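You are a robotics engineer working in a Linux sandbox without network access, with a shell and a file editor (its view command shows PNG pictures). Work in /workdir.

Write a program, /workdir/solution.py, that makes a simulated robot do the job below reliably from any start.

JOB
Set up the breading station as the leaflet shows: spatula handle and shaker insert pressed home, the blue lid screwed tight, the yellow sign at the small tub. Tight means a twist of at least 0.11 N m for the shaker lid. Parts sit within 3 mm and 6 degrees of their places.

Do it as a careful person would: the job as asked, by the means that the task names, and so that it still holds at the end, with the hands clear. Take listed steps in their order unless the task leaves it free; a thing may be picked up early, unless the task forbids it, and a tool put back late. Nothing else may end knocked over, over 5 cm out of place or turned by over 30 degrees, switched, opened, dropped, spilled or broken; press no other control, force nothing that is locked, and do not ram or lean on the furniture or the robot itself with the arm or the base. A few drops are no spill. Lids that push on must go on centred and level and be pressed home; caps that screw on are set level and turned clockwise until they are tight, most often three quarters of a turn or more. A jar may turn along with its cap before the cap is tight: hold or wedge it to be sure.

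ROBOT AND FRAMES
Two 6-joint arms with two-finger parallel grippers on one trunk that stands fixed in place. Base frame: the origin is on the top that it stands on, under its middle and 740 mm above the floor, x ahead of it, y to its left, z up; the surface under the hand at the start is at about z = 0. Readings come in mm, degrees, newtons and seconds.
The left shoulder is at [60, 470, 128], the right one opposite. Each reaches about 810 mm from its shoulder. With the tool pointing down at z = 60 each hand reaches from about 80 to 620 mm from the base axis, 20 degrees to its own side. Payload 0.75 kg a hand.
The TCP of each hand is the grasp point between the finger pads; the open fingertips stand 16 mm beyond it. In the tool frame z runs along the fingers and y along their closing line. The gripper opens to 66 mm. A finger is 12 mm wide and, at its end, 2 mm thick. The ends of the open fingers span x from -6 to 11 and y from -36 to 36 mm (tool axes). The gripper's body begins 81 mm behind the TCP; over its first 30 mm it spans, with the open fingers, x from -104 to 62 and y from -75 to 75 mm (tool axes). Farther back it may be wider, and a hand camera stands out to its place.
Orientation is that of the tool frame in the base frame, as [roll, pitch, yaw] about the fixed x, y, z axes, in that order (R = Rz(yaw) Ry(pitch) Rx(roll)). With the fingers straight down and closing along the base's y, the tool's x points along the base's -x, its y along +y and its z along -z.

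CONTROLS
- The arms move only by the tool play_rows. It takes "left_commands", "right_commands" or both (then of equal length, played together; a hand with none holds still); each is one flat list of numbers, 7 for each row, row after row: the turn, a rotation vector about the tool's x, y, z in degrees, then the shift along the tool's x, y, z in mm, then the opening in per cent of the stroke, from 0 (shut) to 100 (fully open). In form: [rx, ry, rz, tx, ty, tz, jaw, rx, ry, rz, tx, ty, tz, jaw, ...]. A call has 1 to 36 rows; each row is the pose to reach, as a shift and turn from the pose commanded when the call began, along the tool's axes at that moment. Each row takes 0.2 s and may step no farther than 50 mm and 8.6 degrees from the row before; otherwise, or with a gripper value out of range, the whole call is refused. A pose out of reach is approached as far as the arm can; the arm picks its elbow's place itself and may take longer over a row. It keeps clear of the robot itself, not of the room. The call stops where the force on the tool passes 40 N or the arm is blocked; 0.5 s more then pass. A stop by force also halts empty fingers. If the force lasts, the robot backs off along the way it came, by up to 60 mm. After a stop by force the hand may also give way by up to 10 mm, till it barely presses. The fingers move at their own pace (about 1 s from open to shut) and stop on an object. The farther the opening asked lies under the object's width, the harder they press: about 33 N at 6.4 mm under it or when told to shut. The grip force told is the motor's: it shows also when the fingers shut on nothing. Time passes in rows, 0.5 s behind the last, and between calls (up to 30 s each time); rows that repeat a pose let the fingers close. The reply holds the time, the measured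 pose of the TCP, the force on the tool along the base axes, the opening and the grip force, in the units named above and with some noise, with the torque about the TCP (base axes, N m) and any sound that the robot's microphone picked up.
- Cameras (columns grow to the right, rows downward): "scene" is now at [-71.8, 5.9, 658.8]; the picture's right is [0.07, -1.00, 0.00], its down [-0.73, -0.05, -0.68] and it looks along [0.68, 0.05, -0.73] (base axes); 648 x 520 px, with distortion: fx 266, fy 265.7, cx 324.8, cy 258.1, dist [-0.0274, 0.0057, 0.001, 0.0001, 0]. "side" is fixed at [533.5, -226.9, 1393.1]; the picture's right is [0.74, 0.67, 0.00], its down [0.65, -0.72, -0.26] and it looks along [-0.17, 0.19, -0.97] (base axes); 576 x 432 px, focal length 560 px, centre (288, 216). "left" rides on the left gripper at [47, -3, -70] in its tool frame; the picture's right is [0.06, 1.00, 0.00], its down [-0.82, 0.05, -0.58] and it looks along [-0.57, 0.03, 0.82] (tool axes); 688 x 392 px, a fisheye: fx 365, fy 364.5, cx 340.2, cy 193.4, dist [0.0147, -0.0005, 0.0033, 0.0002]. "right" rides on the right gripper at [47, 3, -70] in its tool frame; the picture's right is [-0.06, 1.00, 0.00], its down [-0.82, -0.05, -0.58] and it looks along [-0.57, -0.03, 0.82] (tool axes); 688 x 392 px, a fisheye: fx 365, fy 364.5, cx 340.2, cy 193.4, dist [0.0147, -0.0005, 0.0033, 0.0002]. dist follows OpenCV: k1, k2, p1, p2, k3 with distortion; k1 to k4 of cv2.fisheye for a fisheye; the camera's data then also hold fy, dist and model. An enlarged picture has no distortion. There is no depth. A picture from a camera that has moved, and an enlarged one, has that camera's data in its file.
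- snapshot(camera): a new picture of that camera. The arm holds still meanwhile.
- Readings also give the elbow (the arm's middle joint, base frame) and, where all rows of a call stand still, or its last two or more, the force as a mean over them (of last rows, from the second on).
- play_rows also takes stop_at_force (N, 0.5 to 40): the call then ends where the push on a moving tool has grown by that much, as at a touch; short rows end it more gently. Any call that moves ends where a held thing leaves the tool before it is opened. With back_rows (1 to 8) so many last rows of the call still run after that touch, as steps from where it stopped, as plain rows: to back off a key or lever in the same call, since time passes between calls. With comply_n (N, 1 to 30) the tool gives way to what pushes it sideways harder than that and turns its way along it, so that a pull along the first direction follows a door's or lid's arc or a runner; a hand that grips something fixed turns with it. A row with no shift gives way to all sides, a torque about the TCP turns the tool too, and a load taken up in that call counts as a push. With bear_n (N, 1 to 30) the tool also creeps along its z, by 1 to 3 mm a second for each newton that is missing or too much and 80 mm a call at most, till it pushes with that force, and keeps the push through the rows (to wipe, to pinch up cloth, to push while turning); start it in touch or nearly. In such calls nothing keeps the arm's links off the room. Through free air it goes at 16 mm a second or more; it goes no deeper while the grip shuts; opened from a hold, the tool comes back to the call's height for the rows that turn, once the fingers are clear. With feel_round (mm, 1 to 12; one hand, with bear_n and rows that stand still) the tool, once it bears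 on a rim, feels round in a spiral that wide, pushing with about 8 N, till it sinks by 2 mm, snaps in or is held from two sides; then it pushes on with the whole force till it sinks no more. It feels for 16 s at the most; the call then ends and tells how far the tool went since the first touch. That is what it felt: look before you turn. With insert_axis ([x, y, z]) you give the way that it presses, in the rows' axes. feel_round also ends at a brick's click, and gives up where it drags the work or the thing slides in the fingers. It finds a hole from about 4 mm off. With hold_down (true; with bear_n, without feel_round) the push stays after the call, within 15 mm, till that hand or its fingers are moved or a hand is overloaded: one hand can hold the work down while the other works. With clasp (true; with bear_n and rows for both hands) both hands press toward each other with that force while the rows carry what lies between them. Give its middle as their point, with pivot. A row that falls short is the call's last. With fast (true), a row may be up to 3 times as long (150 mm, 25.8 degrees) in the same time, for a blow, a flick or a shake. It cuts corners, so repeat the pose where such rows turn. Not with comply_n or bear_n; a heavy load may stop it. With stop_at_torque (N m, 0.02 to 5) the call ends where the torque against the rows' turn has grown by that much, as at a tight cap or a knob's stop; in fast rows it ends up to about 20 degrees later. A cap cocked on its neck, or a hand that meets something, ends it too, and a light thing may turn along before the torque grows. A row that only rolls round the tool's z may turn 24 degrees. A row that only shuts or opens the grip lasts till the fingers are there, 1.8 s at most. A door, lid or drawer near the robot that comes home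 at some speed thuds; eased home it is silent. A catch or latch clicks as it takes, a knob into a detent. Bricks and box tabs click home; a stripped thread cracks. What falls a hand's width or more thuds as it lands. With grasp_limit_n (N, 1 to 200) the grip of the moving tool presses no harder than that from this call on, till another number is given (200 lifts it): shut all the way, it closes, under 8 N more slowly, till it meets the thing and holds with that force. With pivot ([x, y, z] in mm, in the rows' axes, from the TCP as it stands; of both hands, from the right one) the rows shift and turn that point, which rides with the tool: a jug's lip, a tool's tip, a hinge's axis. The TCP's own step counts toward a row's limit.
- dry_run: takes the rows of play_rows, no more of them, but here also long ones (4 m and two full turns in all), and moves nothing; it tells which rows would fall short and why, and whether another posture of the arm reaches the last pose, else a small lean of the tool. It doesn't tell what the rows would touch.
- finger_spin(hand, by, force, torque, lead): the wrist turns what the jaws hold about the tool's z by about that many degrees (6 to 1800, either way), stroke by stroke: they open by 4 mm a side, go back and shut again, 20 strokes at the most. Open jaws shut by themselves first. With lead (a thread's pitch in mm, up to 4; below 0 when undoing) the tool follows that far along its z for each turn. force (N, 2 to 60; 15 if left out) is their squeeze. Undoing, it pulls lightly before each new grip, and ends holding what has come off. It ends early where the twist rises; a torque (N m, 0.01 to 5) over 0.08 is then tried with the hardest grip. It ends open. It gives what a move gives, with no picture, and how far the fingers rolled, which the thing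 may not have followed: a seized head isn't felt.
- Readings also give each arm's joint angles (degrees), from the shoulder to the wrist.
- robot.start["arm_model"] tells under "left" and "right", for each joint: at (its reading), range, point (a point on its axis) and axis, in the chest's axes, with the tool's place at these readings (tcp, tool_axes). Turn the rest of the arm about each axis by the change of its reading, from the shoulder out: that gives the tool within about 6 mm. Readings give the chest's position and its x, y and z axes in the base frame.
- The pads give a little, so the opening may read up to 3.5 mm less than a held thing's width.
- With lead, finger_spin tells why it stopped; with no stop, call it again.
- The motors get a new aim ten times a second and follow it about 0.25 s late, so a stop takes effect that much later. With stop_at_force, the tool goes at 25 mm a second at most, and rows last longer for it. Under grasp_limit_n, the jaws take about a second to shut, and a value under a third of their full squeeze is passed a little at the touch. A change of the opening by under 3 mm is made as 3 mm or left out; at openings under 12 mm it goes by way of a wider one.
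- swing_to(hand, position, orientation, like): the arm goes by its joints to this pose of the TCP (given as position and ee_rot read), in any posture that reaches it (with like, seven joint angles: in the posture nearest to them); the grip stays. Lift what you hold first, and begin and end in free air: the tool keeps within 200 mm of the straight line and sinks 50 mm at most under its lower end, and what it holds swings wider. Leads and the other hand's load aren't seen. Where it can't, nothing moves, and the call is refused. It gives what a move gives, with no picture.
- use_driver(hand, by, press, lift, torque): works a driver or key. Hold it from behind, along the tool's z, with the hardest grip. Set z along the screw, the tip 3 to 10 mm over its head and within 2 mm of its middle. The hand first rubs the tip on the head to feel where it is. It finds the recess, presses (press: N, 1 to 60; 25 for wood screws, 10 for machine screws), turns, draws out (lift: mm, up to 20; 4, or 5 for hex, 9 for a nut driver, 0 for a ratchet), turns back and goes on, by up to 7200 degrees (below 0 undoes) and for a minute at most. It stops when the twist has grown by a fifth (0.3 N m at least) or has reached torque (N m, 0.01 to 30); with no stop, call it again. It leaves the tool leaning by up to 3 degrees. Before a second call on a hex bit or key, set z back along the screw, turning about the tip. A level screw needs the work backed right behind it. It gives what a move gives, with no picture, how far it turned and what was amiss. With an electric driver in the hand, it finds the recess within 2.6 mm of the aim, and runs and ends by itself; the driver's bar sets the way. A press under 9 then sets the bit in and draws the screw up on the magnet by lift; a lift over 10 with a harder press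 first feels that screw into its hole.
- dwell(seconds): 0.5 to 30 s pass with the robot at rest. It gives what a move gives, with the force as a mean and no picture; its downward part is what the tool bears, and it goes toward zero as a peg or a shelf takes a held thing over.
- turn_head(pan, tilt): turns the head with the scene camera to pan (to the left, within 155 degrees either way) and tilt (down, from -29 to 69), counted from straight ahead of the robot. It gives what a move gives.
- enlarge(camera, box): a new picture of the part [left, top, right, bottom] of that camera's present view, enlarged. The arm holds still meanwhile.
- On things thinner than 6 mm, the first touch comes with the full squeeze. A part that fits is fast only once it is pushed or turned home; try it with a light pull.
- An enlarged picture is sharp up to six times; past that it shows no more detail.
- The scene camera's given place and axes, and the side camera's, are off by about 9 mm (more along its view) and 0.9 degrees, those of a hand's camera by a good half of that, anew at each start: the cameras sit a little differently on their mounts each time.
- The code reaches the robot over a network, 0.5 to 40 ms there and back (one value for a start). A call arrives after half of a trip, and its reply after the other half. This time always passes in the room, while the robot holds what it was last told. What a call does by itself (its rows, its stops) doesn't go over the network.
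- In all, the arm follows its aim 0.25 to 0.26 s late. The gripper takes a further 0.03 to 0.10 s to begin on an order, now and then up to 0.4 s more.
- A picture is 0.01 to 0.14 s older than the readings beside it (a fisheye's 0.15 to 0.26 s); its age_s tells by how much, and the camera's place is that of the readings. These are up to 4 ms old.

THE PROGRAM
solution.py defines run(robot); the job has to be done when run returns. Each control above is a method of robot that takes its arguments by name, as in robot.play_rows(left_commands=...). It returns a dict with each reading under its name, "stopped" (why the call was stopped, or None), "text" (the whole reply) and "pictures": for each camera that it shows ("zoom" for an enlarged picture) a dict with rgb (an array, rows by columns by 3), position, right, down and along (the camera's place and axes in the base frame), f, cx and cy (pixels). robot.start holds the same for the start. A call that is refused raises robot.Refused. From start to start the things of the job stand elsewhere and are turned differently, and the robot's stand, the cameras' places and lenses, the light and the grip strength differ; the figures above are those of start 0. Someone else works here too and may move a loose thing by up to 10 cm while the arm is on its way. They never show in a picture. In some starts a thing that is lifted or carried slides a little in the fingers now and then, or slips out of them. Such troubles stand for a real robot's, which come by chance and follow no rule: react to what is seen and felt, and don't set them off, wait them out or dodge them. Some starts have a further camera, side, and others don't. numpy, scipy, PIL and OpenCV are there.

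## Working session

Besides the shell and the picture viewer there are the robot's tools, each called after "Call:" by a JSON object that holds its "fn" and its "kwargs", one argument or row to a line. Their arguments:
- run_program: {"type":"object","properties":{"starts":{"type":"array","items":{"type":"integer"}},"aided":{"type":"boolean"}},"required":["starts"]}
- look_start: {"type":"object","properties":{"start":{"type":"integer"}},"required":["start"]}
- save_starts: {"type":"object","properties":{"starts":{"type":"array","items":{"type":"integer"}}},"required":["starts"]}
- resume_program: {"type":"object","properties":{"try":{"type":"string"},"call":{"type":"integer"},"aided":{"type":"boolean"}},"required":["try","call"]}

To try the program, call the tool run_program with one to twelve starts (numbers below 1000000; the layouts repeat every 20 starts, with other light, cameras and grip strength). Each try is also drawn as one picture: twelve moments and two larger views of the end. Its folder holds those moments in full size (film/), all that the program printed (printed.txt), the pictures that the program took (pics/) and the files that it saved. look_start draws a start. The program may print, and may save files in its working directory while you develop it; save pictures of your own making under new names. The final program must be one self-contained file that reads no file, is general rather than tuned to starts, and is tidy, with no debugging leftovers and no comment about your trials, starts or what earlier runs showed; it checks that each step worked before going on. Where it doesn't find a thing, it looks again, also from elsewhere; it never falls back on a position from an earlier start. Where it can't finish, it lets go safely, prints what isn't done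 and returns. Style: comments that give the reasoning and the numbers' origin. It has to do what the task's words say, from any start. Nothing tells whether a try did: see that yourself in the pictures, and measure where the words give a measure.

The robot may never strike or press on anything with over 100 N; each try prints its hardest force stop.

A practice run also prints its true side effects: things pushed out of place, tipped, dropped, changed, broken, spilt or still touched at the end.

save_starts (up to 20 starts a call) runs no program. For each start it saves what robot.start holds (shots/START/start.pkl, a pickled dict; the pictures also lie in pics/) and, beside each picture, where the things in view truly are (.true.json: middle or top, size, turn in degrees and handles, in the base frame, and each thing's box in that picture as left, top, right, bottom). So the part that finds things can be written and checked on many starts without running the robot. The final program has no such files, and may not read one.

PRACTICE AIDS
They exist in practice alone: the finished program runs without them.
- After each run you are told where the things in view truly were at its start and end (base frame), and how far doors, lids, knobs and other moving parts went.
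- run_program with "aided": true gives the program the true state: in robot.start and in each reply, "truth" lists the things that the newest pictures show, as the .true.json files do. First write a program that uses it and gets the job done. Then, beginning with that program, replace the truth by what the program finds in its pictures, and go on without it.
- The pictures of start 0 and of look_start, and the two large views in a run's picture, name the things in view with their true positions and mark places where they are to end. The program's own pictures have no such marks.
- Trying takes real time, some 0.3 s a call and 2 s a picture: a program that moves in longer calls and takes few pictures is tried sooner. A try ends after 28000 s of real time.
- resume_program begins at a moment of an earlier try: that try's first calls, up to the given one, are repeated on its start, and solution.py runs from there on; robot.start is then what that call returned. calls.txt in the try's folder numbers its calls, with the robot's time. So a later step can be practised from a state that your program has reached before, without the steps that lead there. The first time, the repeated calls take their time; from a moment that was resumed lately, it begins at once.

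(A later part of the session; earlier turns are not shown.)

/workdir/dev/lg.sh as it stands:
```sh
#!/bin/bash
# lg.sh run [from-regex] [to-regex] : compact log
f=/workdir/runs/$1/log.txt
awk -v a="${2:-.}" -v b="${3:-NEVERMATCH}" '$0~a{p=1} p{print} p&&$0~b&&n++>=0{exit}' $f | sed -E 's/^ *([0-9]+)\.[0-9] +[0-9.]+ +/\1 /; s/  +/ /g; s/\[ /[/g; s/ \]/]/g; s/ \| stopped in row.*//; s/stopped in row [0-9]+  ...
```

```bash
cd /workdir && dev/lg.sh 014_start9 | grep '@\|Error' | grep -v 'cmd err'| cut -d' ' -f3- ; dev/lg.sh 014_start9 | grep 'settle\|nudge' | cut -d' ' -f2- | sed 's/turn.*//' | head -44 | paste - - 
```

```text
step: [-0.6 -0.3 -38.9 -0.3 0.2 0.] F 
step: [-2.9 0.2 -30.6 -0.3 0.7 0.1] F 
step: [-3.4 0.2 -25.8 -0.2 0.2 0.7] F 
blocked: [-3.4 0.2 -25.8 -0.2 0.2 0.7] F 
guided: [-3.4 0.2 -25.8 -0.2 0.2 0.7] F 
===== guided 3s [-1.6 -0. -25.4 -0.1 -0.9 0.3] board [0.3 0.1 -0.2]
hover: [-0.5 0.1 -44.7 0.2 0.1 0.1] F 
bore: [-2.9 -1.9 1.2 -1.7 1.8 0.1] F 
comply: [-2.9 -1.9 1.3 -1.7 1.6 0.3] F 
===== comply 7s [-1.1 -0.6 0.4 -0.6 0.8 1.] board [0.2 0.1 -0.1]
hover: [0.7 -1.1 -47.6 -0.3 0.2 -0.2] F 
bore: [-2. -0.2 -11.5 -1.1 1.4 0.4] F 
plain: [-2. -0.1 -7.9 -1.1 1.3 0.4] F 
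===== plain 6s [-1.1 -0.2 -7. -1. 0.9 0.7] board [0.2 -0.1 -0.]
hover: [0.7 -0.3 -45.7 0.2 -0. -0.2] F 
feel: [-0.9 -1.9 0.6 -1.4 0.4 0.9] F 
===== feel 22s [-0.2 0.6 0.7 0.1 0.6 0.5] board [0.8 0.7 -0.1]
hover: [0.2 -0.5 -46.7 0. 0.3 -0.2] F 
step: [0.6 -1. -37.1 0.2 0. -0.3] F 
step: [1.3 -0.3 -28.7 0.1 -0. -0.] F 
step: [0. -0.3 -20.5 -0. 0.1 -0.] F 
step: [-0.2 -0.4 -11.2 -0.2 0.1 -0.2] F 
step: [-0.2 -0.7 -2.2 -0.2 0.1 0.3] F 
step: [-0.9 -1.1 -0.1 -0. 0.3 -0.4] F 
guided: [-0.9 -1.1 -0.1 -0. 0.3 -0.4] F 
===== guided 6s [-0.7 -1.1 0.2 -0.1 -0.1 0.1] board [0.1 0. 0.]
hover: [1.7 -0.6 -46.7 -0.1 0.4 -0.4] F 
bore: [-1.6 -0.7 -13.1 0.6 0.7 0.1] F 
comply: [-1.8 -0.6 -6.8 0.8 0.8 -0.1] F 
===== comply 7s [-1. 0.5 -5.1 1.4 0.3 0.] board [0. 0. -0.]
hover: [0.5 -0.2 -46.6 0.1 0.5 -0.3] F 
bore: [-1. -1.2 0.2 -0.6 0.7 0.1] F 
plain: [-0.9 -1.1 0.2 -0.6 0.4 0.4] F 
===== plain 6s [-0.4 -1.2 0.5 -0.6 0.1 0.4] board [0.1 0.1 -0.]
hover: [-1. -0.5 -47.8 -0.1 0.4 -0.1] F 
feel: [-1.9 -1.8 -0. -0. 0.4 0.1] F 
===== feel 6s [-1. -0.9 0.3 0. 0.3 0.] board [0.8 1. 0.]
hover: [-0. -0.2 -45. 0.1 0.3 -0.1] F 
step: [-1.3 -0.9 -38.3 -0.1 0.2 0.] F 
step: [-0.6 0.2 -30.2 -0.1 0.3 0.1] F 
step: [-0.4 0.2 -22.9 0. -0. 0.3] F 
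step: [-0.2 0.1 -12.5 0.1 -0. -0.1] F 
step: [0.4 0.2 -3.9 -0.2 0.1 -0.1] F 
step: [0.2 -0.2 -0. -0.3 -0.4 0.1] F 
guided: [0.2 -0.2 -0. -0.3 -0.4 0.1] F 
===== guided 6s [0.2 -0.3 0.4 -0.3 -0.5 0.4] board [-0.1 0.1 -0.]
hover: [0.3 0. -45.5 0. -0. -0.] F 
bore: [-2. -2. 0.1 -1.4 1.5 0.6] F 
comply: [-1.7 -1.9 0.1 -1.1 1.5 0.4] F 
===== comply 7s [-1.2 -1.1 0.4 -0.3 1.2 0.7] board [0.1 0.1 -0.]
hover: [0.4 -0.4 -46.2 -0.1 0.2 -0.4] F 
bore: [-1.6 -1.7 -33.8 -0.9 0.5 -0.3] F 
plain: [0.1 -1.5 -27.1 -0.4 0.4 -0.3] F 
===== plain 6s [0.3 -1. -26.2 -0.1 -0. -0.4] board [0.1 0.3 0.]
hover: [0.4 -0.3 -47.4 0. 0.4 -0.2] F 
feel: [-2.2 -3.3 -0.1 -1.9 1.9 0.2] F 
===== feel 7s [-1.7 -1.3 0.2 -0.6 1.6 0.5] board [0.5 0.8 0.]
hover: [0.6 0.2 -45.2 0.2 0. -0.2] F 
settle right [-0.5 0.1 1.3] 	settle right [0.7 -0.7 -3.] 
nudge [-0.07 0.25 -0.04] went [0.06 0.21 -0.29] rev [0 1 0] fr [0. 0. 0.]	settle right [1.8 0.4 0.9] 
nudge [-0.07 0.11 -0.29] went [-0.04 0.17 0.41] rev [0 0 1] fr [0. 0.01 0.]	settle right [0.9 -1.1 -0.2] 
nudge [-0.11 -0.03 0.08] went [-0. -0.02 0.42] rev [0 0 1] fr [0. 0.01 -0.03]	settle right [1.9 -0.1 2.6] 
nudge [-0.1 -0.1 -0.17] went [0.05 -0.03 0.65] rev [0 1 1] fr [0. 0.01 -0.14]	settle right [-0.2 -1.1 -0.9] 
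nudge [-0.06 -0.06 0.2] went [-0. 0.02 -0.03] rev [0 1 1] fr [0. 0.05 -0.2]	settle right [0.8 -1.5 -1.5] 
nudge [-0.12 0.04 0.12] went [0.04 -0.05 0.07] rev [0 0 1] fr [0. 0.06 -0.13]	settle right [-0.8 0.1 -2.3] 
nudge [0.05 0.15 0.05] went [0.26 0.63 -0.21] rev [1 0 1] fr [0. 0.06 -0.11]	settle right [4.1 -0.8 4.2] 
nudge [-0.26 -0.15 -0.28] went [0.07 0.45 0.15] rev [1 1 0] fr [-0.07 0.06 -0.04]	settle right [1.2 -2.2 -2.9] 
nudge [-0.19 0.12 0.16] went [0.16 0.05 -0.04] rev [1 1 1] fr [-0.01 -0.03 -0.04]	settle right [0.2 -1.2 -2.6] 
nudge [-0.08 0.12 0.13] went [0.02 0.21 -0.03] rev [0 1 1] fr [0. -0.01 0.02]	settle right [0.7 -0.3 0.3] 
settle right [1.2 -0.3 -0.1] 	nudge [-0.08 0.08 -0.11] went [0.01 -0.02 -0.03] rev [0 1 1] fr [0. -0.03 0.07]
settle right [-0.4 -1.1 -1.2] 	nudge [-0.05 -0.04 0.21] went [-0.02 0.14 0.77] rev [0 0 0] fr [0. -0. 0.11]
settle right [2.2 0.9 2.4] 	nudge [-0.06 0.05 -0.37] went [-0.01 -0.03 0.54] rev [0 1 1] fr [0. -0. 0.11]
settle right [-0.2 -1.1 -1.8] 	nudge [-0.05 0.03 0.18] went [0.03 0.14 -0.19] rev [0 0 1] fr [0. 0.02 0.06]
settle right [0.2 -0.5 -0.7] 	settle right [0.7 1.2 1.2] 
nudge [0.03 0.07 -0.27] went [0.03 0.16 0.87] rev [0 0 1] fr [0. 0.02 0.17]	settle right [-2. -1.8 -3.3] 
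nudge [-0. -0.07 0.5] went [-0.01 0.17 1.14] rev [0 1 1] fr [0. 0.02 -0.01]	settle right [1.2 0.7 1.8] 
nudge [-0.02 -0. -0.22] went [0.05 0.02 0.23] rev [0 0 1] fr [0. -0.01 -0.2]	settle right [0.4 0.8 0.6] 
nudge [0.03 0.06 -0.17] went [0.03 -0.03 0.08] rev [0 1 0] fr [0. -0.01 -0.2]	settle right [-1.5 -0.1 -0.8] 
nudge [0.07 -0.07 0.2] went [0.23 0.15 0.17] rev [1 0 1] fr [0. 0.01 -0.2]	settle right [1.6 -0.9 -0.8] 
nudge [-0.13 0.11 -0.07] went [0.09 0.05 0.02] rev [1 1 1] fr [-0.05 0.01 -0.19]	settle right [0.4 -1.6 -1.8] 
```

```bash
cd /workdir && wc -l src/*.py dev/* && ls
```

```text
    147 src/a_geom.py
    110 src/b_shapes.py
    163 src/c_models.py
    297 src/d_vision.py
    122 src/e_belief.py
    165 src/f_arm.py
    213 src/g_sight.py
    232 src/h_plan.py
    318 src/i_job.py
     55 dev/ba.py
     21 dev/ba_init.py
     19 dev/ba_show.py
     24 dev/bodies.pkl
      6 dev/build.sh
     47 dev/bundle.py
     72 dev/collect.py
    106 dev/collect2.py
     52 dev/collect3.py
     66 dev/collect4.py
     20 dev/crop.py
      0 dev/dim.json
   2022 dev/err.pkl
     18 dev/err1.py
      7 dev/err2.py
     42 dev/err3.py
     15 dev/err4.py
     17 dev/err5.py
     62 dev/fing.py
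     93 dev/hooks.py
   6268 dev/lag.pkl
      9 dev/lay.py
      4 dev/lg.sh
     26 dev/lib.py
     60 dev/models_p.py
     12 dev/mos.py
      7 dev/rd.py
      4 dev/sub.py
     12 dev/t1.py
     23 dev/t10.py
     20 dev/t11.py
      7 dev/t2.py
     29 dev/t3.py
     22 dev/t4.py
     11 dev/t5.py
     18 dev/t6.py
     18 dev/t7.py
     27 dev/t8.py
     27 dev/t9.py
  11135 total
dev
exp
m0.png
m1.png
m2.png
m3.png
m4.png
pics
runs
shots
solution.py
src
start0
```

```bash
cd /workdir && cat src/a_geom.py src/b_shapes.py src/c_models.py
```

```text
import copy
import functools
import itertools

import cv2
import numpy as np
from scipy.spatial.transform import Rotation

X, Y, Z = np.eye(3)


# ---------------------------------------------------------------------------------------------
# Poses are 4 x 4 matrices in mm; angles are in degrees.
# ---------------------------------------------------------------------------------------------

def unit(v):
    v = np.asarray(v, float)
    return v / np.maximum(np.linalg.norm(v, axis=-1, keepdims=True), 1e-12)


def turn(vector):
    """Rotation matrix of a rotation vector in degrees."""
    return cv2.Rodrigues(np.radians(np.asarray(vector, float)))[0]


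def turn_of(matrix):
    return Rotation.from_matrix(matrix[:3, :3]).as_rotvec(degrees=True)


def pose(position=(0, 0, 0), rotation=(0, 0, 0)):
    out = np.eye(4)
    rotation = np.asarray(rotation, float)
    out[:3, :3] = rotation if rotation.ndim == 2 else turn(rotation)
    out[:3, 3] = position
    return out


def flat_pose(x, y, z, yaw):
    return pose((x, y, z), Z * yaw)


def inverse(frame):
    return pose(-frame[:3, :3].T @ frame[:3, 3], frame[:3, :3].T)


def apply(frame, points):
    return np.asarray(points, float) @ frame[:3, :3].T + frame[:3, 3]


def shifted(frame, shift):
    return pose(frame[:3, 3] + shift, frame[:3, :3])


def yaw_of(frame):
    return np.degrees(np.arctan2(frame[1, 0], frame[0, 0]))


def tilt_of(frame):
    return np.degrees(np.arccos(np.clip(frame[2, 2], -1, 1)))


def wrap(angle, period=360.0):
    return (np.asarray(angle) + period / 2) % period - period / 2


def difference(a, b):
    """Shift and turn (base axes) that take pose a to pose b."""
    return np.r_[b[:3, 3] - a[:3, 3], turn_of(b[:3, :3] @ a[:3, :3].T)]


def moved(frame, step):
    """The pose shifted by step[:3] and turned about its own origin by step[3:] (base axes)."""
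    return pose(frame[:3, 3] + step[:3], turn(step[3:]) @ frame[:3, :3])


def between(a, b, share):
    return moved(a, difference(a, b) * share)


def carried(arm):
    """How a small shift and turn of a frame shows at a point that lies arm away from its origin."""
    out = np.eye(6)
    out[:3, 3:] = -np.radians(np.cross(np.eye(3), arm))
    return out


def in_axes(frame):
    """Takes a shift and turn from a frame's own axes to those that the frame is given in."""
    return np.kron(np.eye(2), frame[:3, :3])


def tool_down(position, yaw=0.0, lean=0.0):
    """Fingers down, the camera side facing away from the heading yaw; lean tips the fingers toward it."""
    return pose(position, turn(Z * yaw) @ turn(Y * (180.0 - lean)))


class Kinematics:
    """One arm as six joints: heading, shoulder, elbow, forearm roll, wrist pitch, wrist roll."""

    def __init__(self, model, chest):
        real = [0, 1, 3, 4, 5, 6]  # the third entry of the readings is a placeholder
        points = np.array(model["point"], float)
        self.sign = np.where([1, 0, 0, 1, 0, 1], np.sign(model["axis"][0][2]), 1.0)
        self.limits = np.sort(np.array(model["range"], float)[real] * self.sign[:, None], axis=1)
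        self.shoulder = points[1] + chest
        upper = points[3] - points[1]
        self.upper = np.linalg.norm(upper)
        self.crook = np.degrees(np.arccos(upper[2] / self.upper))
        heading = turn(Z * model["at"][0] * self.sign[0]) @ X
        self.crook = np.copysign(self.crook, upper @ heading) - model["at"][1]
        self.fore = np.linalg.norm(points[5] - points[3])
        self.hand = np.linalg.norm(np.array(model["tcp"]) - points[5])

    def chain(self, q):
        """Tool pose, and a point on each joint's axis with that axis."""
        heading = turn(Z * q[0])
        elbow = self.shoulder + heading @ turn(Y * (q[1] + self.crook)) @ Z * self.upper
        fore = heading @ turn(Y * (q[1] + q[2] - 90))
        wrist = elbow + fore[:, 0] * self.fore
        rolled = fore @ turn(X * q[3])
        hand = rolled @ turn(Y * q[4]) @ turn(X * q[5])
        tool = pose(wrist + hand[:, 0] * self.hand, np.c_[-hand[:, 2], hand[:, 1], hand[:, 0]])
        points = np.array([self.shoulder, self.shoulder, elbow, wrist, wrist, wrist])
        axes = np.array([Z, heading[:, 1], heading[:, 1], fore[:, 0], rolled[:, 1], hand[:, 0]])
        return tool, points, axes

    def tool(self, q):
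        return self.chain(q)[0]

    def jacobian(self, q):
        """Tool shift (mm) and turn (degrees) for one degree of each joint."""
        tool, points, axes = self.chain(q)
        return np.r_[np.radians(np.cross(axes, tool[:3, 3] - points)).T, axes.T]

    def joints(self, tool):
        """Joint angles with the elbow up and the wrist bent forward; beyond its length the arm is straight."""
        wrist = tool[:3, 3] - tool[:3, 2] * self.hand - self.shoulder
        span = np.clip(np.linalg.norm(wrist), 50, self.upper + self.fore - 0.01)
        at_shoulder = np.arccos((self.upper ** 2 + span ** 2 - self.fore ** 2) / (2 * self.upper * span))
        at_elbow = np.arccos((self.upper ** 2 + self.fore ** 2 - span ** 2) / (2 * self.upper * self.fore))
        q0 = np.degrees(np.arctan2(wrist[1], wrist[0]))
        q1 = np.degrees(np.arccos(unit(wrist)[2]) - at_shoulder) - self.crook
        q2 = 180 - np.degrees(at_elbow) + self.crook
        m = (turn(Z * q0) @ turn(Y * (q1 + q2 - 90))).T @ np.c_[tool[:3, 2], tool[:3, 1], -tool[:3, 0]]
        wrist_angles = [np.arctan2(m[1, 0], -m[2, 0]), np.arccos(np.clip(m[0, 0], -1, 1)),
                        np.arctan2(m[0, 1], m[0, 2])]
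        return np.r_[q0, q1, q2, np.degrees(wrist_angles)]


# ---------------------------------------------------------------------------------------------
# Shapes: faces (to tell what hides what) and edges (to lay over the pictures).
# ---------------------------------------------------------------------------------------------

def rect(width, depth, z, x=0.0, y=0.0, corner=0.0):
    """A level rectangle's outline, counter-clockwise; corner rounds it."""
    signs = np.array([[1, 1], [-1, 1], [-1, -1], [1, -1]])
    arcs = np.radians(np.arange(4)[:, None] * 90 + (np.linspace(0, 90, 5) if corner else np.zeros(1)))
    flat = signs[:, None] * [width / 2 - corner, depth / 2 - corner] + corner * np.stack([np.cos(arcs), np.sin(arcs)], -1)
    flat = flat.reshape(-1, 2) + [x, y]
    return np.c_[flat, np.full(len(flat), z)]


def circle(radius, z, x=0.0, y=0.0, sides=40):
    angle = np.arange(sides) * 2 * np.pi / sides
    return np.c_[x + radius * np.cos(angle), y + radius * np.sin(angle), np.full(sides, z)]


class Shape:
    """Skins stretched over outlines. Each edge knows its two faces' normals and two weights: how far
    to trust it as an outline against what lies behind, and as a crease between two faces in view."""

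    def __init__(self):
        self.faces = np.zeros((0, 4, 3))
        self.edges = np.zeros((0, 2, 3))
        self.normals = np.zeros((0, 2, 3))
        self.trust = np.zeros((0, 2))

    def skin(self, rings, trust=None, sides=None, solid=True):
        """rings run up the outside, over the top and down the inside; trust has a pair for each ring,
        sides one for each band between two rings."""
        rings = np.array(rings, float)
        count = rings.shape[1]
        trust = [(0, 0)] * len(rings) if trust is None else trust
        sides = [(0, 0)] * (len(rings) - 1) if sides is None else sides
        ahead = np.roll(rings, -1, axis=1)
        quads = np.stack([rings[:-1], ahead[:-1], ahead[1:], rings[1:]], axis=2)
        normal = unit(np.cross(quads[:, :, 2] - quads[:, :, 0], quads[:, :, 3] - quads[:, :, 1]))
        capped = np.concatenate([np.tile(-Z, (1, count, 1)), normal, np.tile(Z, (1, count, 1))])
        for k, pair in enumerate(trust):
            self.lines(rings[k], ahead[k], capped[k], capped[k + 1], pair)
        for k, pair in enumerate(sides):
            self.lines(rings[k], rings[k + 1], np.roll(normal[k], 1, axis=0), normal[k], pair)
        if solid:
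            caps = [np.stack([np.tile(r.mean(0), (count // 2, 1)), r[::2], r[1::2], np.roll(r, -2, axis=0)[::2]], 1)
                    for r in (rings[0][::-1], rings[-1])]
            self.faces = np.concatenate([self.faces, quads.reshape(-1, 4, 3)] + caps)
        return self

    def lines(self, starts, ends, first, second, pair):
        if max(pair) > 0:
            self.edges = np.concatenate([self.edges, np.stack([starts, ends], 1)])
            both = np.stack([np.broadcast_to(n, np.shape(starts)) for n in (first, second)], 1)
            self.normals = np.concatenate([self.normals, both])
            self.trust = np.concatenate([self.trust, np.tile(pair, (len(starts), 1))])
        return self

    def mark(self, ring, pair):
        """An outline that is seen on a level face."""
        return self.lines(ring, np.roll(ring, -1, axis=0), Z, Z, pair)


SHARP, FAINT, OUTLINE, UNSEEN = (1.0, 1.0), (1.0, 0.4), (1.0, 0.0), (0.0, 0.0)


# Blocks stand for things and arms where only their bulk matters: eight corners, two outlines of four.

SIDES = np.array([[0, 3, 2, 1], [4, 5, 6, 7], [0, 1, 5, 4], [1, 2, 6, 5], [2, 3, 7, 6], [3, 0, 4, 7]])


def block(width, depth, bottom, top, x=0.0, y=0.0):
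    return np.r_[rect(width, depth, bottom, x, y), rect(width, depth, top, x, y)]


def beam(start, end, side, width, height):
    along = unit(end - start)
    frame = pose(start, np.c_[side, np.cross(along, side), along])
    return apply(frame, block(width, height, 0, np.linalg.norm(end - start)))


def walls(lower, upper, thickness):
    """Four blocks along the sides of a box that is open at the top."""
    out = []
    for k in range(4):
        ends = [k, (k + 1) % 4]
        inward = thickness * np.cross(Z, unit(lower[ends[1]] - lower[k]))
        out.append(np.concatenate([np.r_[ring[ends], ring[ends[::-1]] + inward] for ring in (lower, upper)]))
    return out


def faces_of(blocks):
    return np.asarray(blocks)[:, SIDES].reshape(-1, 4, 3)


def least_gap(first, second, enough=40.0):
    """The least distance between two sets of blocks, by separating axes; below 0 they overlap."""
    apart = np.maximum(first.min(1)[:, None] - second.max(1), second.min(1) - first.max(1)[:, None]).max(2)
    near = np.nonzero(apart < enough)
    if not len(near[0]):
        return enough
    pairs = np.stack([first[near[0]], second[near[1]]])
    faces = pairs[:, :, SIDES]
    normals = np.cross(faces[..., 2, :] - faces[..., 0, :], faces[..., 3, :] - faces[..., 1, :])
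    edges = pairs[:, :, [1, 3, 4]] - pairs[:, :, :1]
    crossed = np.cross(edges[0][:, :, None], edges[1][:, None]).reshape(-1, 9, 3) + 1e-9
    spans = unit(np.concatenate([normals[0], normals[1], crossed], axis=1)) @ pairs.transpose(0, 1, 3, 2)
    low, high = spans.min(3), spans.max(3)
    return min(enough, np.maximum(np.maximum(low[0] - high[1], low[1] - high[0]).max(1), apart[near]).min())


# ---------------------------------------------------------------------------------------------
# The things of the job. All sizes were measured from close-up pictures of them. Each thing's origin
# is the middle of its foot, and its x runs along its longer side.
# ---------------------------------------------------------------------------------------------

BOARD_TOP, TRAY_FLOOR = 12.0, 4.0
# Middle (x, y), outer size, top and wall of each holder on the board and each stand on the trays.
HOLDERS = {
    "spatula head": (-85.2, 84.0, 58.0, 20.9, 54.0, 4.5),
    "shaker": (74.3, 83.8, 59.9, 59.9, 35.6, 4.5),
    "small tub": (-82.1, -18.3, 107.2, 107.2, 19.3, 4.4),
    "large tub": (74.3, -18.4, 132.2, 132.2, 19.3, 4.4),
    "yellow sign": (-82.1, -101.7, 58.8, 13.6, 23.8, 3.9),
    "orange sign": (74.2, -101.7, 58.8, 13.6, 23.8, 3.9),
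}
STANDS = {
    "utensil tray": [(62.1, -21.2, 58.1, 19.0, 40.0, 4.0), (70.3, 100.0, 24.0, 16.0, 43.5, 4.0)],
    "tub tray": [(75.0, -100.2, 60.2, 14.6, 14.0, 4.0), (75.0, -20.0, 60.2, 14.6, 14.0, 4.0)],
}


class Thing:
    """period is the turn about z after which it looks the same, 0 for a round thing."""

    def __init__(self, shape, blocks, period):
        self.shape, self.blocks, self.period = shape, np.array(blocks), period
        corners = self.blocks.reshape(-1, 3)
        self.low, self.high = corners.min(0), corners.max(0)
        self.middle = (self.low + self.high) / 2
        self.corners = block(*(self.high - self.low)[:2], self.low[2], self.high[2], *self.middle[:2])


def add_holder(shape, holder, foot, wall_trust, top_trust, throat_trust):
    x, y, width, depth, top, wall = holder
    chamfer = 2.2
    rings = [rect(width - 2 * inset, depth - 2 * inset, z, x, y)
             for inset, z in ((0, foot), (0, top), (wall - chamfer, top), (wall, top - chamfer), (wall, foot))]
    shape.skin(rings, [wall_trust, top_trust, (throat_trust[0], 0.2 * throat_trust[1]), throat_trust, UNSEEN],
               [wall_trust, UNSEEN, UNSEEN, UNSEEN])
    return walls(rings[0], rings[1], wall)


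def make_board():
    # The board and its holders' walls are wood on wood; only the grey rims stand out well.
    shape, blocks = Shape().skin([rect(310, 230, 0), rect(310, 230, BOARD_TOP)]), [block(310, 230, 0, BOARD_TOP)]
    for holder in HOLDERS.values():
        blocks += add_holder(shape, holder, BOARD_TOP, (0.15, 0), SHARP, SHARP)
    return Thing(shape, blocks, 360)


def make_tray(stands):
    rings = [rect(241 - inset, 331 - inset, z, corner=12) for inset, z in ((4, 8.7), (0, 12.7), (4, 14.7))]
    shape = Shape().skin(rings, [UNSEEN, (0.5, 0.5), UNSEEN], solid=False)
    blocks = [block(241, 331, 0, TRAY_FLOOR)] + walls(rect(241, 331, 0), rect(241, 331, 14), 6)
    for stand in stands:
        blocks += add_holder(shape, stand, TRAY_FLOOR, OUTLINE, FAINT, UNSEEN)
    return Thing(shape, blocks, 360)


def make_leaflet():
    # A sheet that leans back by 30 degrees on its stand.
    sheet = np.array([[[210, y + 3, z], [-210, y + 3, z], [-210, y, z], [210, y, z]] for y, z in ((-98, 1), (55, 265))], float)
    bulk = np.r_[rect(420, 193, 0), rect(420, 44, 265, y=75)]
    return Thing(Shape().skin(sheet, [OUTLINE, SHARP], [SHARP]), [bulk], 360)


def make_head():
    blade = [rect(39.6, 2.4, 0), rect(47.6, 5.9, 4.6), rect(47.6, 10.9, 18.5), rect(47.6, 10.9, 55)]
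    shape = Shape().skin(blade, [OUTLINE] * 3 + [UNSEEN], [OUTLINE, FAINT, FAINT])
    top = np.array([[23.8, 5.45], [7.45, 5.45], [7.45, 6.0]])  # it is a little thicker round the socket
    top = np.r_[top, top[::-1] * [-1, 1]]
    shape.skin([np.c_[np.r_[top, -top], np.full(12, z)] for z in (55, 75)], [UNSEEN, FAINT], [OUTLINE])
    return Thing(shape.mark(rect(14.9, 6.4, 75), SHARP), [block(47.6, 10.9, 0, 75)], 180)


def make_bar(width, depth, height):
    shape = Shape().skin([rect(width, depth, z, corner=0.8) for z in (0, height)], [OUTLINE, FAINT], [OUTLINE])
    return Thing(shape, [block(width, depth, 0, height)], 180)


def make_shaker():
    shape = Shape().skin([rect(side, side, z, corner=2) for side, z in ((49.5, 0), (49.5, 63), (40, 71.8))],
                         [OUTLINE] * 3, [OUTLINE] * 2)
    neck = [(19.7, 71.8), (19.7, 81.5), (18.6, 82.6), (16, 82.6), (16, 89.4), (14.9, 90.5), (12.9, 90.5)]
    shape.skin([circle(*ring) for ring in neck], [OUTLINE, (1, 0.3), (1, 0.3), (0.5, 0.2), (1, 0.3), (1, 0.3), SHARP],
               [OUTLINE, OUTLINE, UNSEEN, OUTLINE, OUTLINE, UNSEEN])
    return Thing(shape, [block(49.5, 49.5, 0, 68), block(34, 34, 68, 90.5)], 90)


def make_insert():
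    shape = Shape().skin([circle(19.5, 0), circle(19.5, 9.6), circle(18.7, 10.4)], [OUTLINE, (1, 0.2), (1, 0.5)], [OUTLINE, UNSEEN])
    return Thing(shape.mark(circle(2.7, 10.4, sides=12), SHARP), [block(36, 36, 0, 10.4)], 0)


def make_lid():
    shape = Shape().skin([circle(24.6, 0), circle(24.6, 24)], [OUTLINE, FAINT], [OUTLINE])
    return Thing(shape, [block(46, 46, 0, 24)], 0)


def make_sifter():
    shape = Shape().skin([rect(112.7, 112.7, 0), rect(112.7, 112.7, 8.6)], [(0.5, 0), SHARP], [OUTLINE])
    knob = [(5.1, 8.6), (5.1, 38.3), (7.9, 38.3), (11.2, 41.4), (11.2, 53.8), (7.9, 58)]
    shape.skin([circle(*ring, sides=24) for ring in knob], [UNSEEN] * 2 + [OUTLINE] * 4, [OUTLINE, UNSEEN] + [OUTLINE] * 3)
    return Thing(shape.mark(rect(104, 104, 8.6), (0.5, 0.5)), [block(112.7, 112.7, 0, 8.6), block(22, 22, 8.6, 58)], 90)


def make_tub(side, height):
    # Clear plastic hides nothing. The walls, 2.7 thick, draw in by 4.5 toward the foot.
    rings = [rect(side - 9, side - 9, 6, corner=12), rect(side, side, height, corner=12),
             rect(side - 5.4, side - 5.4, height, corner=9.3), rect(side - 24.7, side - 24.7, 2.5, corner=9.4)]
    shape = Shape().skin(rings, [OUTLINE, FAINT, OUTLINE, (0.5, 0.5)], [OUTLINE, UNSEEN, UNSEEN], solid=False)
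    foot = side - 10
    return Thing(shape, [block(foot, foot, 0, 2.5)] + walls(rect(foot, foot, 0), rect(side, side, height), 2.7), 90)


THINGS = {
    "board": make_board(), "leaflet": make_leaflet(), **{name: make_tray(stands) for name, stands in STANDS.items()},
    "spatula head": make_head(), "spatula handle": make_bar(14, 6, 170),
    "shaker": make_shaker(), "insert": make_insert(), "lid": make_lid(), "sifter": make_sifter(),
    "small tub": make_tub(105, 44), "large tub": make_tub(130, 50),
    "yellow sign": make_bar(50, 5, 42), "orange sign": make_bar(50, 5, 42),
}
# Their colours in the pictures, as red against green and yellow against blue (see Picture).
TINTS = {
    "utensil tray": (0.02, 0.08), "tub tray": (0.0, 0.05), "leaflet": (0.03, 0.1), "spatula head": (1.2, 0.6),
    "spatula handle": (0.37, 0.77), "shaker": (0.0, 0.39), "insert": (0.03, 0.1), "lid": (-0.4, -0.55),
    "sifter": (0.03, 0.1), "yellow sign": (0.15, 0.92), "orange sign": (0.52, 0.84),
}


# ---------------------------------------------------------------------------------------------
# The gripper, in the tool's axes.
# ---------------------------------------------------------------------------------------------

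STROKE, TIP = 66.0, 16.0
# Cross-sections of a finger as its camera shows them: z, least and most x, inner and outer face from the jaw's opening.
FINGER = [(-66, -23, 27, 2, 22), (-50, -21, 29, 2, 22), (-41, -19, 21, 1.7, 21), (-28, -15.1, 17.8, 3.1, 18.6), (TIP, -1.5, 8.9, -0.1, 0.3)]
# Rail, camera, motor bracket and wrist; together they fill the span that is given for the gripper's body.
BODY = np.array([block(60, 150, -115, -81), block(48, 56, -115, -58, x=48), block(104, 70, -140, -83, x=-52), block(80, 80, -235, -115)])


def finger_rings(opening, side):
    return [rect(high - low, outer - inner, z, (high + low) / 2, side * (opening + inner + outer) / 2)
            for z, low, high, inner, outer in FINGER]


@functools.lru_cache(maxsize=8)
def finger_shape(opening):
    shape = Shape()
    for side in (1, -1):
        shape.skin(finger_rings(opening, side), [UNSEEN] * 4 + [OUTLINE], [UNSEEN] * 3 + [OUTLINE])
    return shape


@functools.cache
def finger_blocks(opening):
    out = []
    for side in (1, -1):
        rings = finger_rings(opening, side)
        out += [np.r_[rings[3], rings[4]], np.r_[rings[1], rings[3]], np.r_[rings[1] - 31 * Z, rings[1]]]
    return np.array(out)
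```

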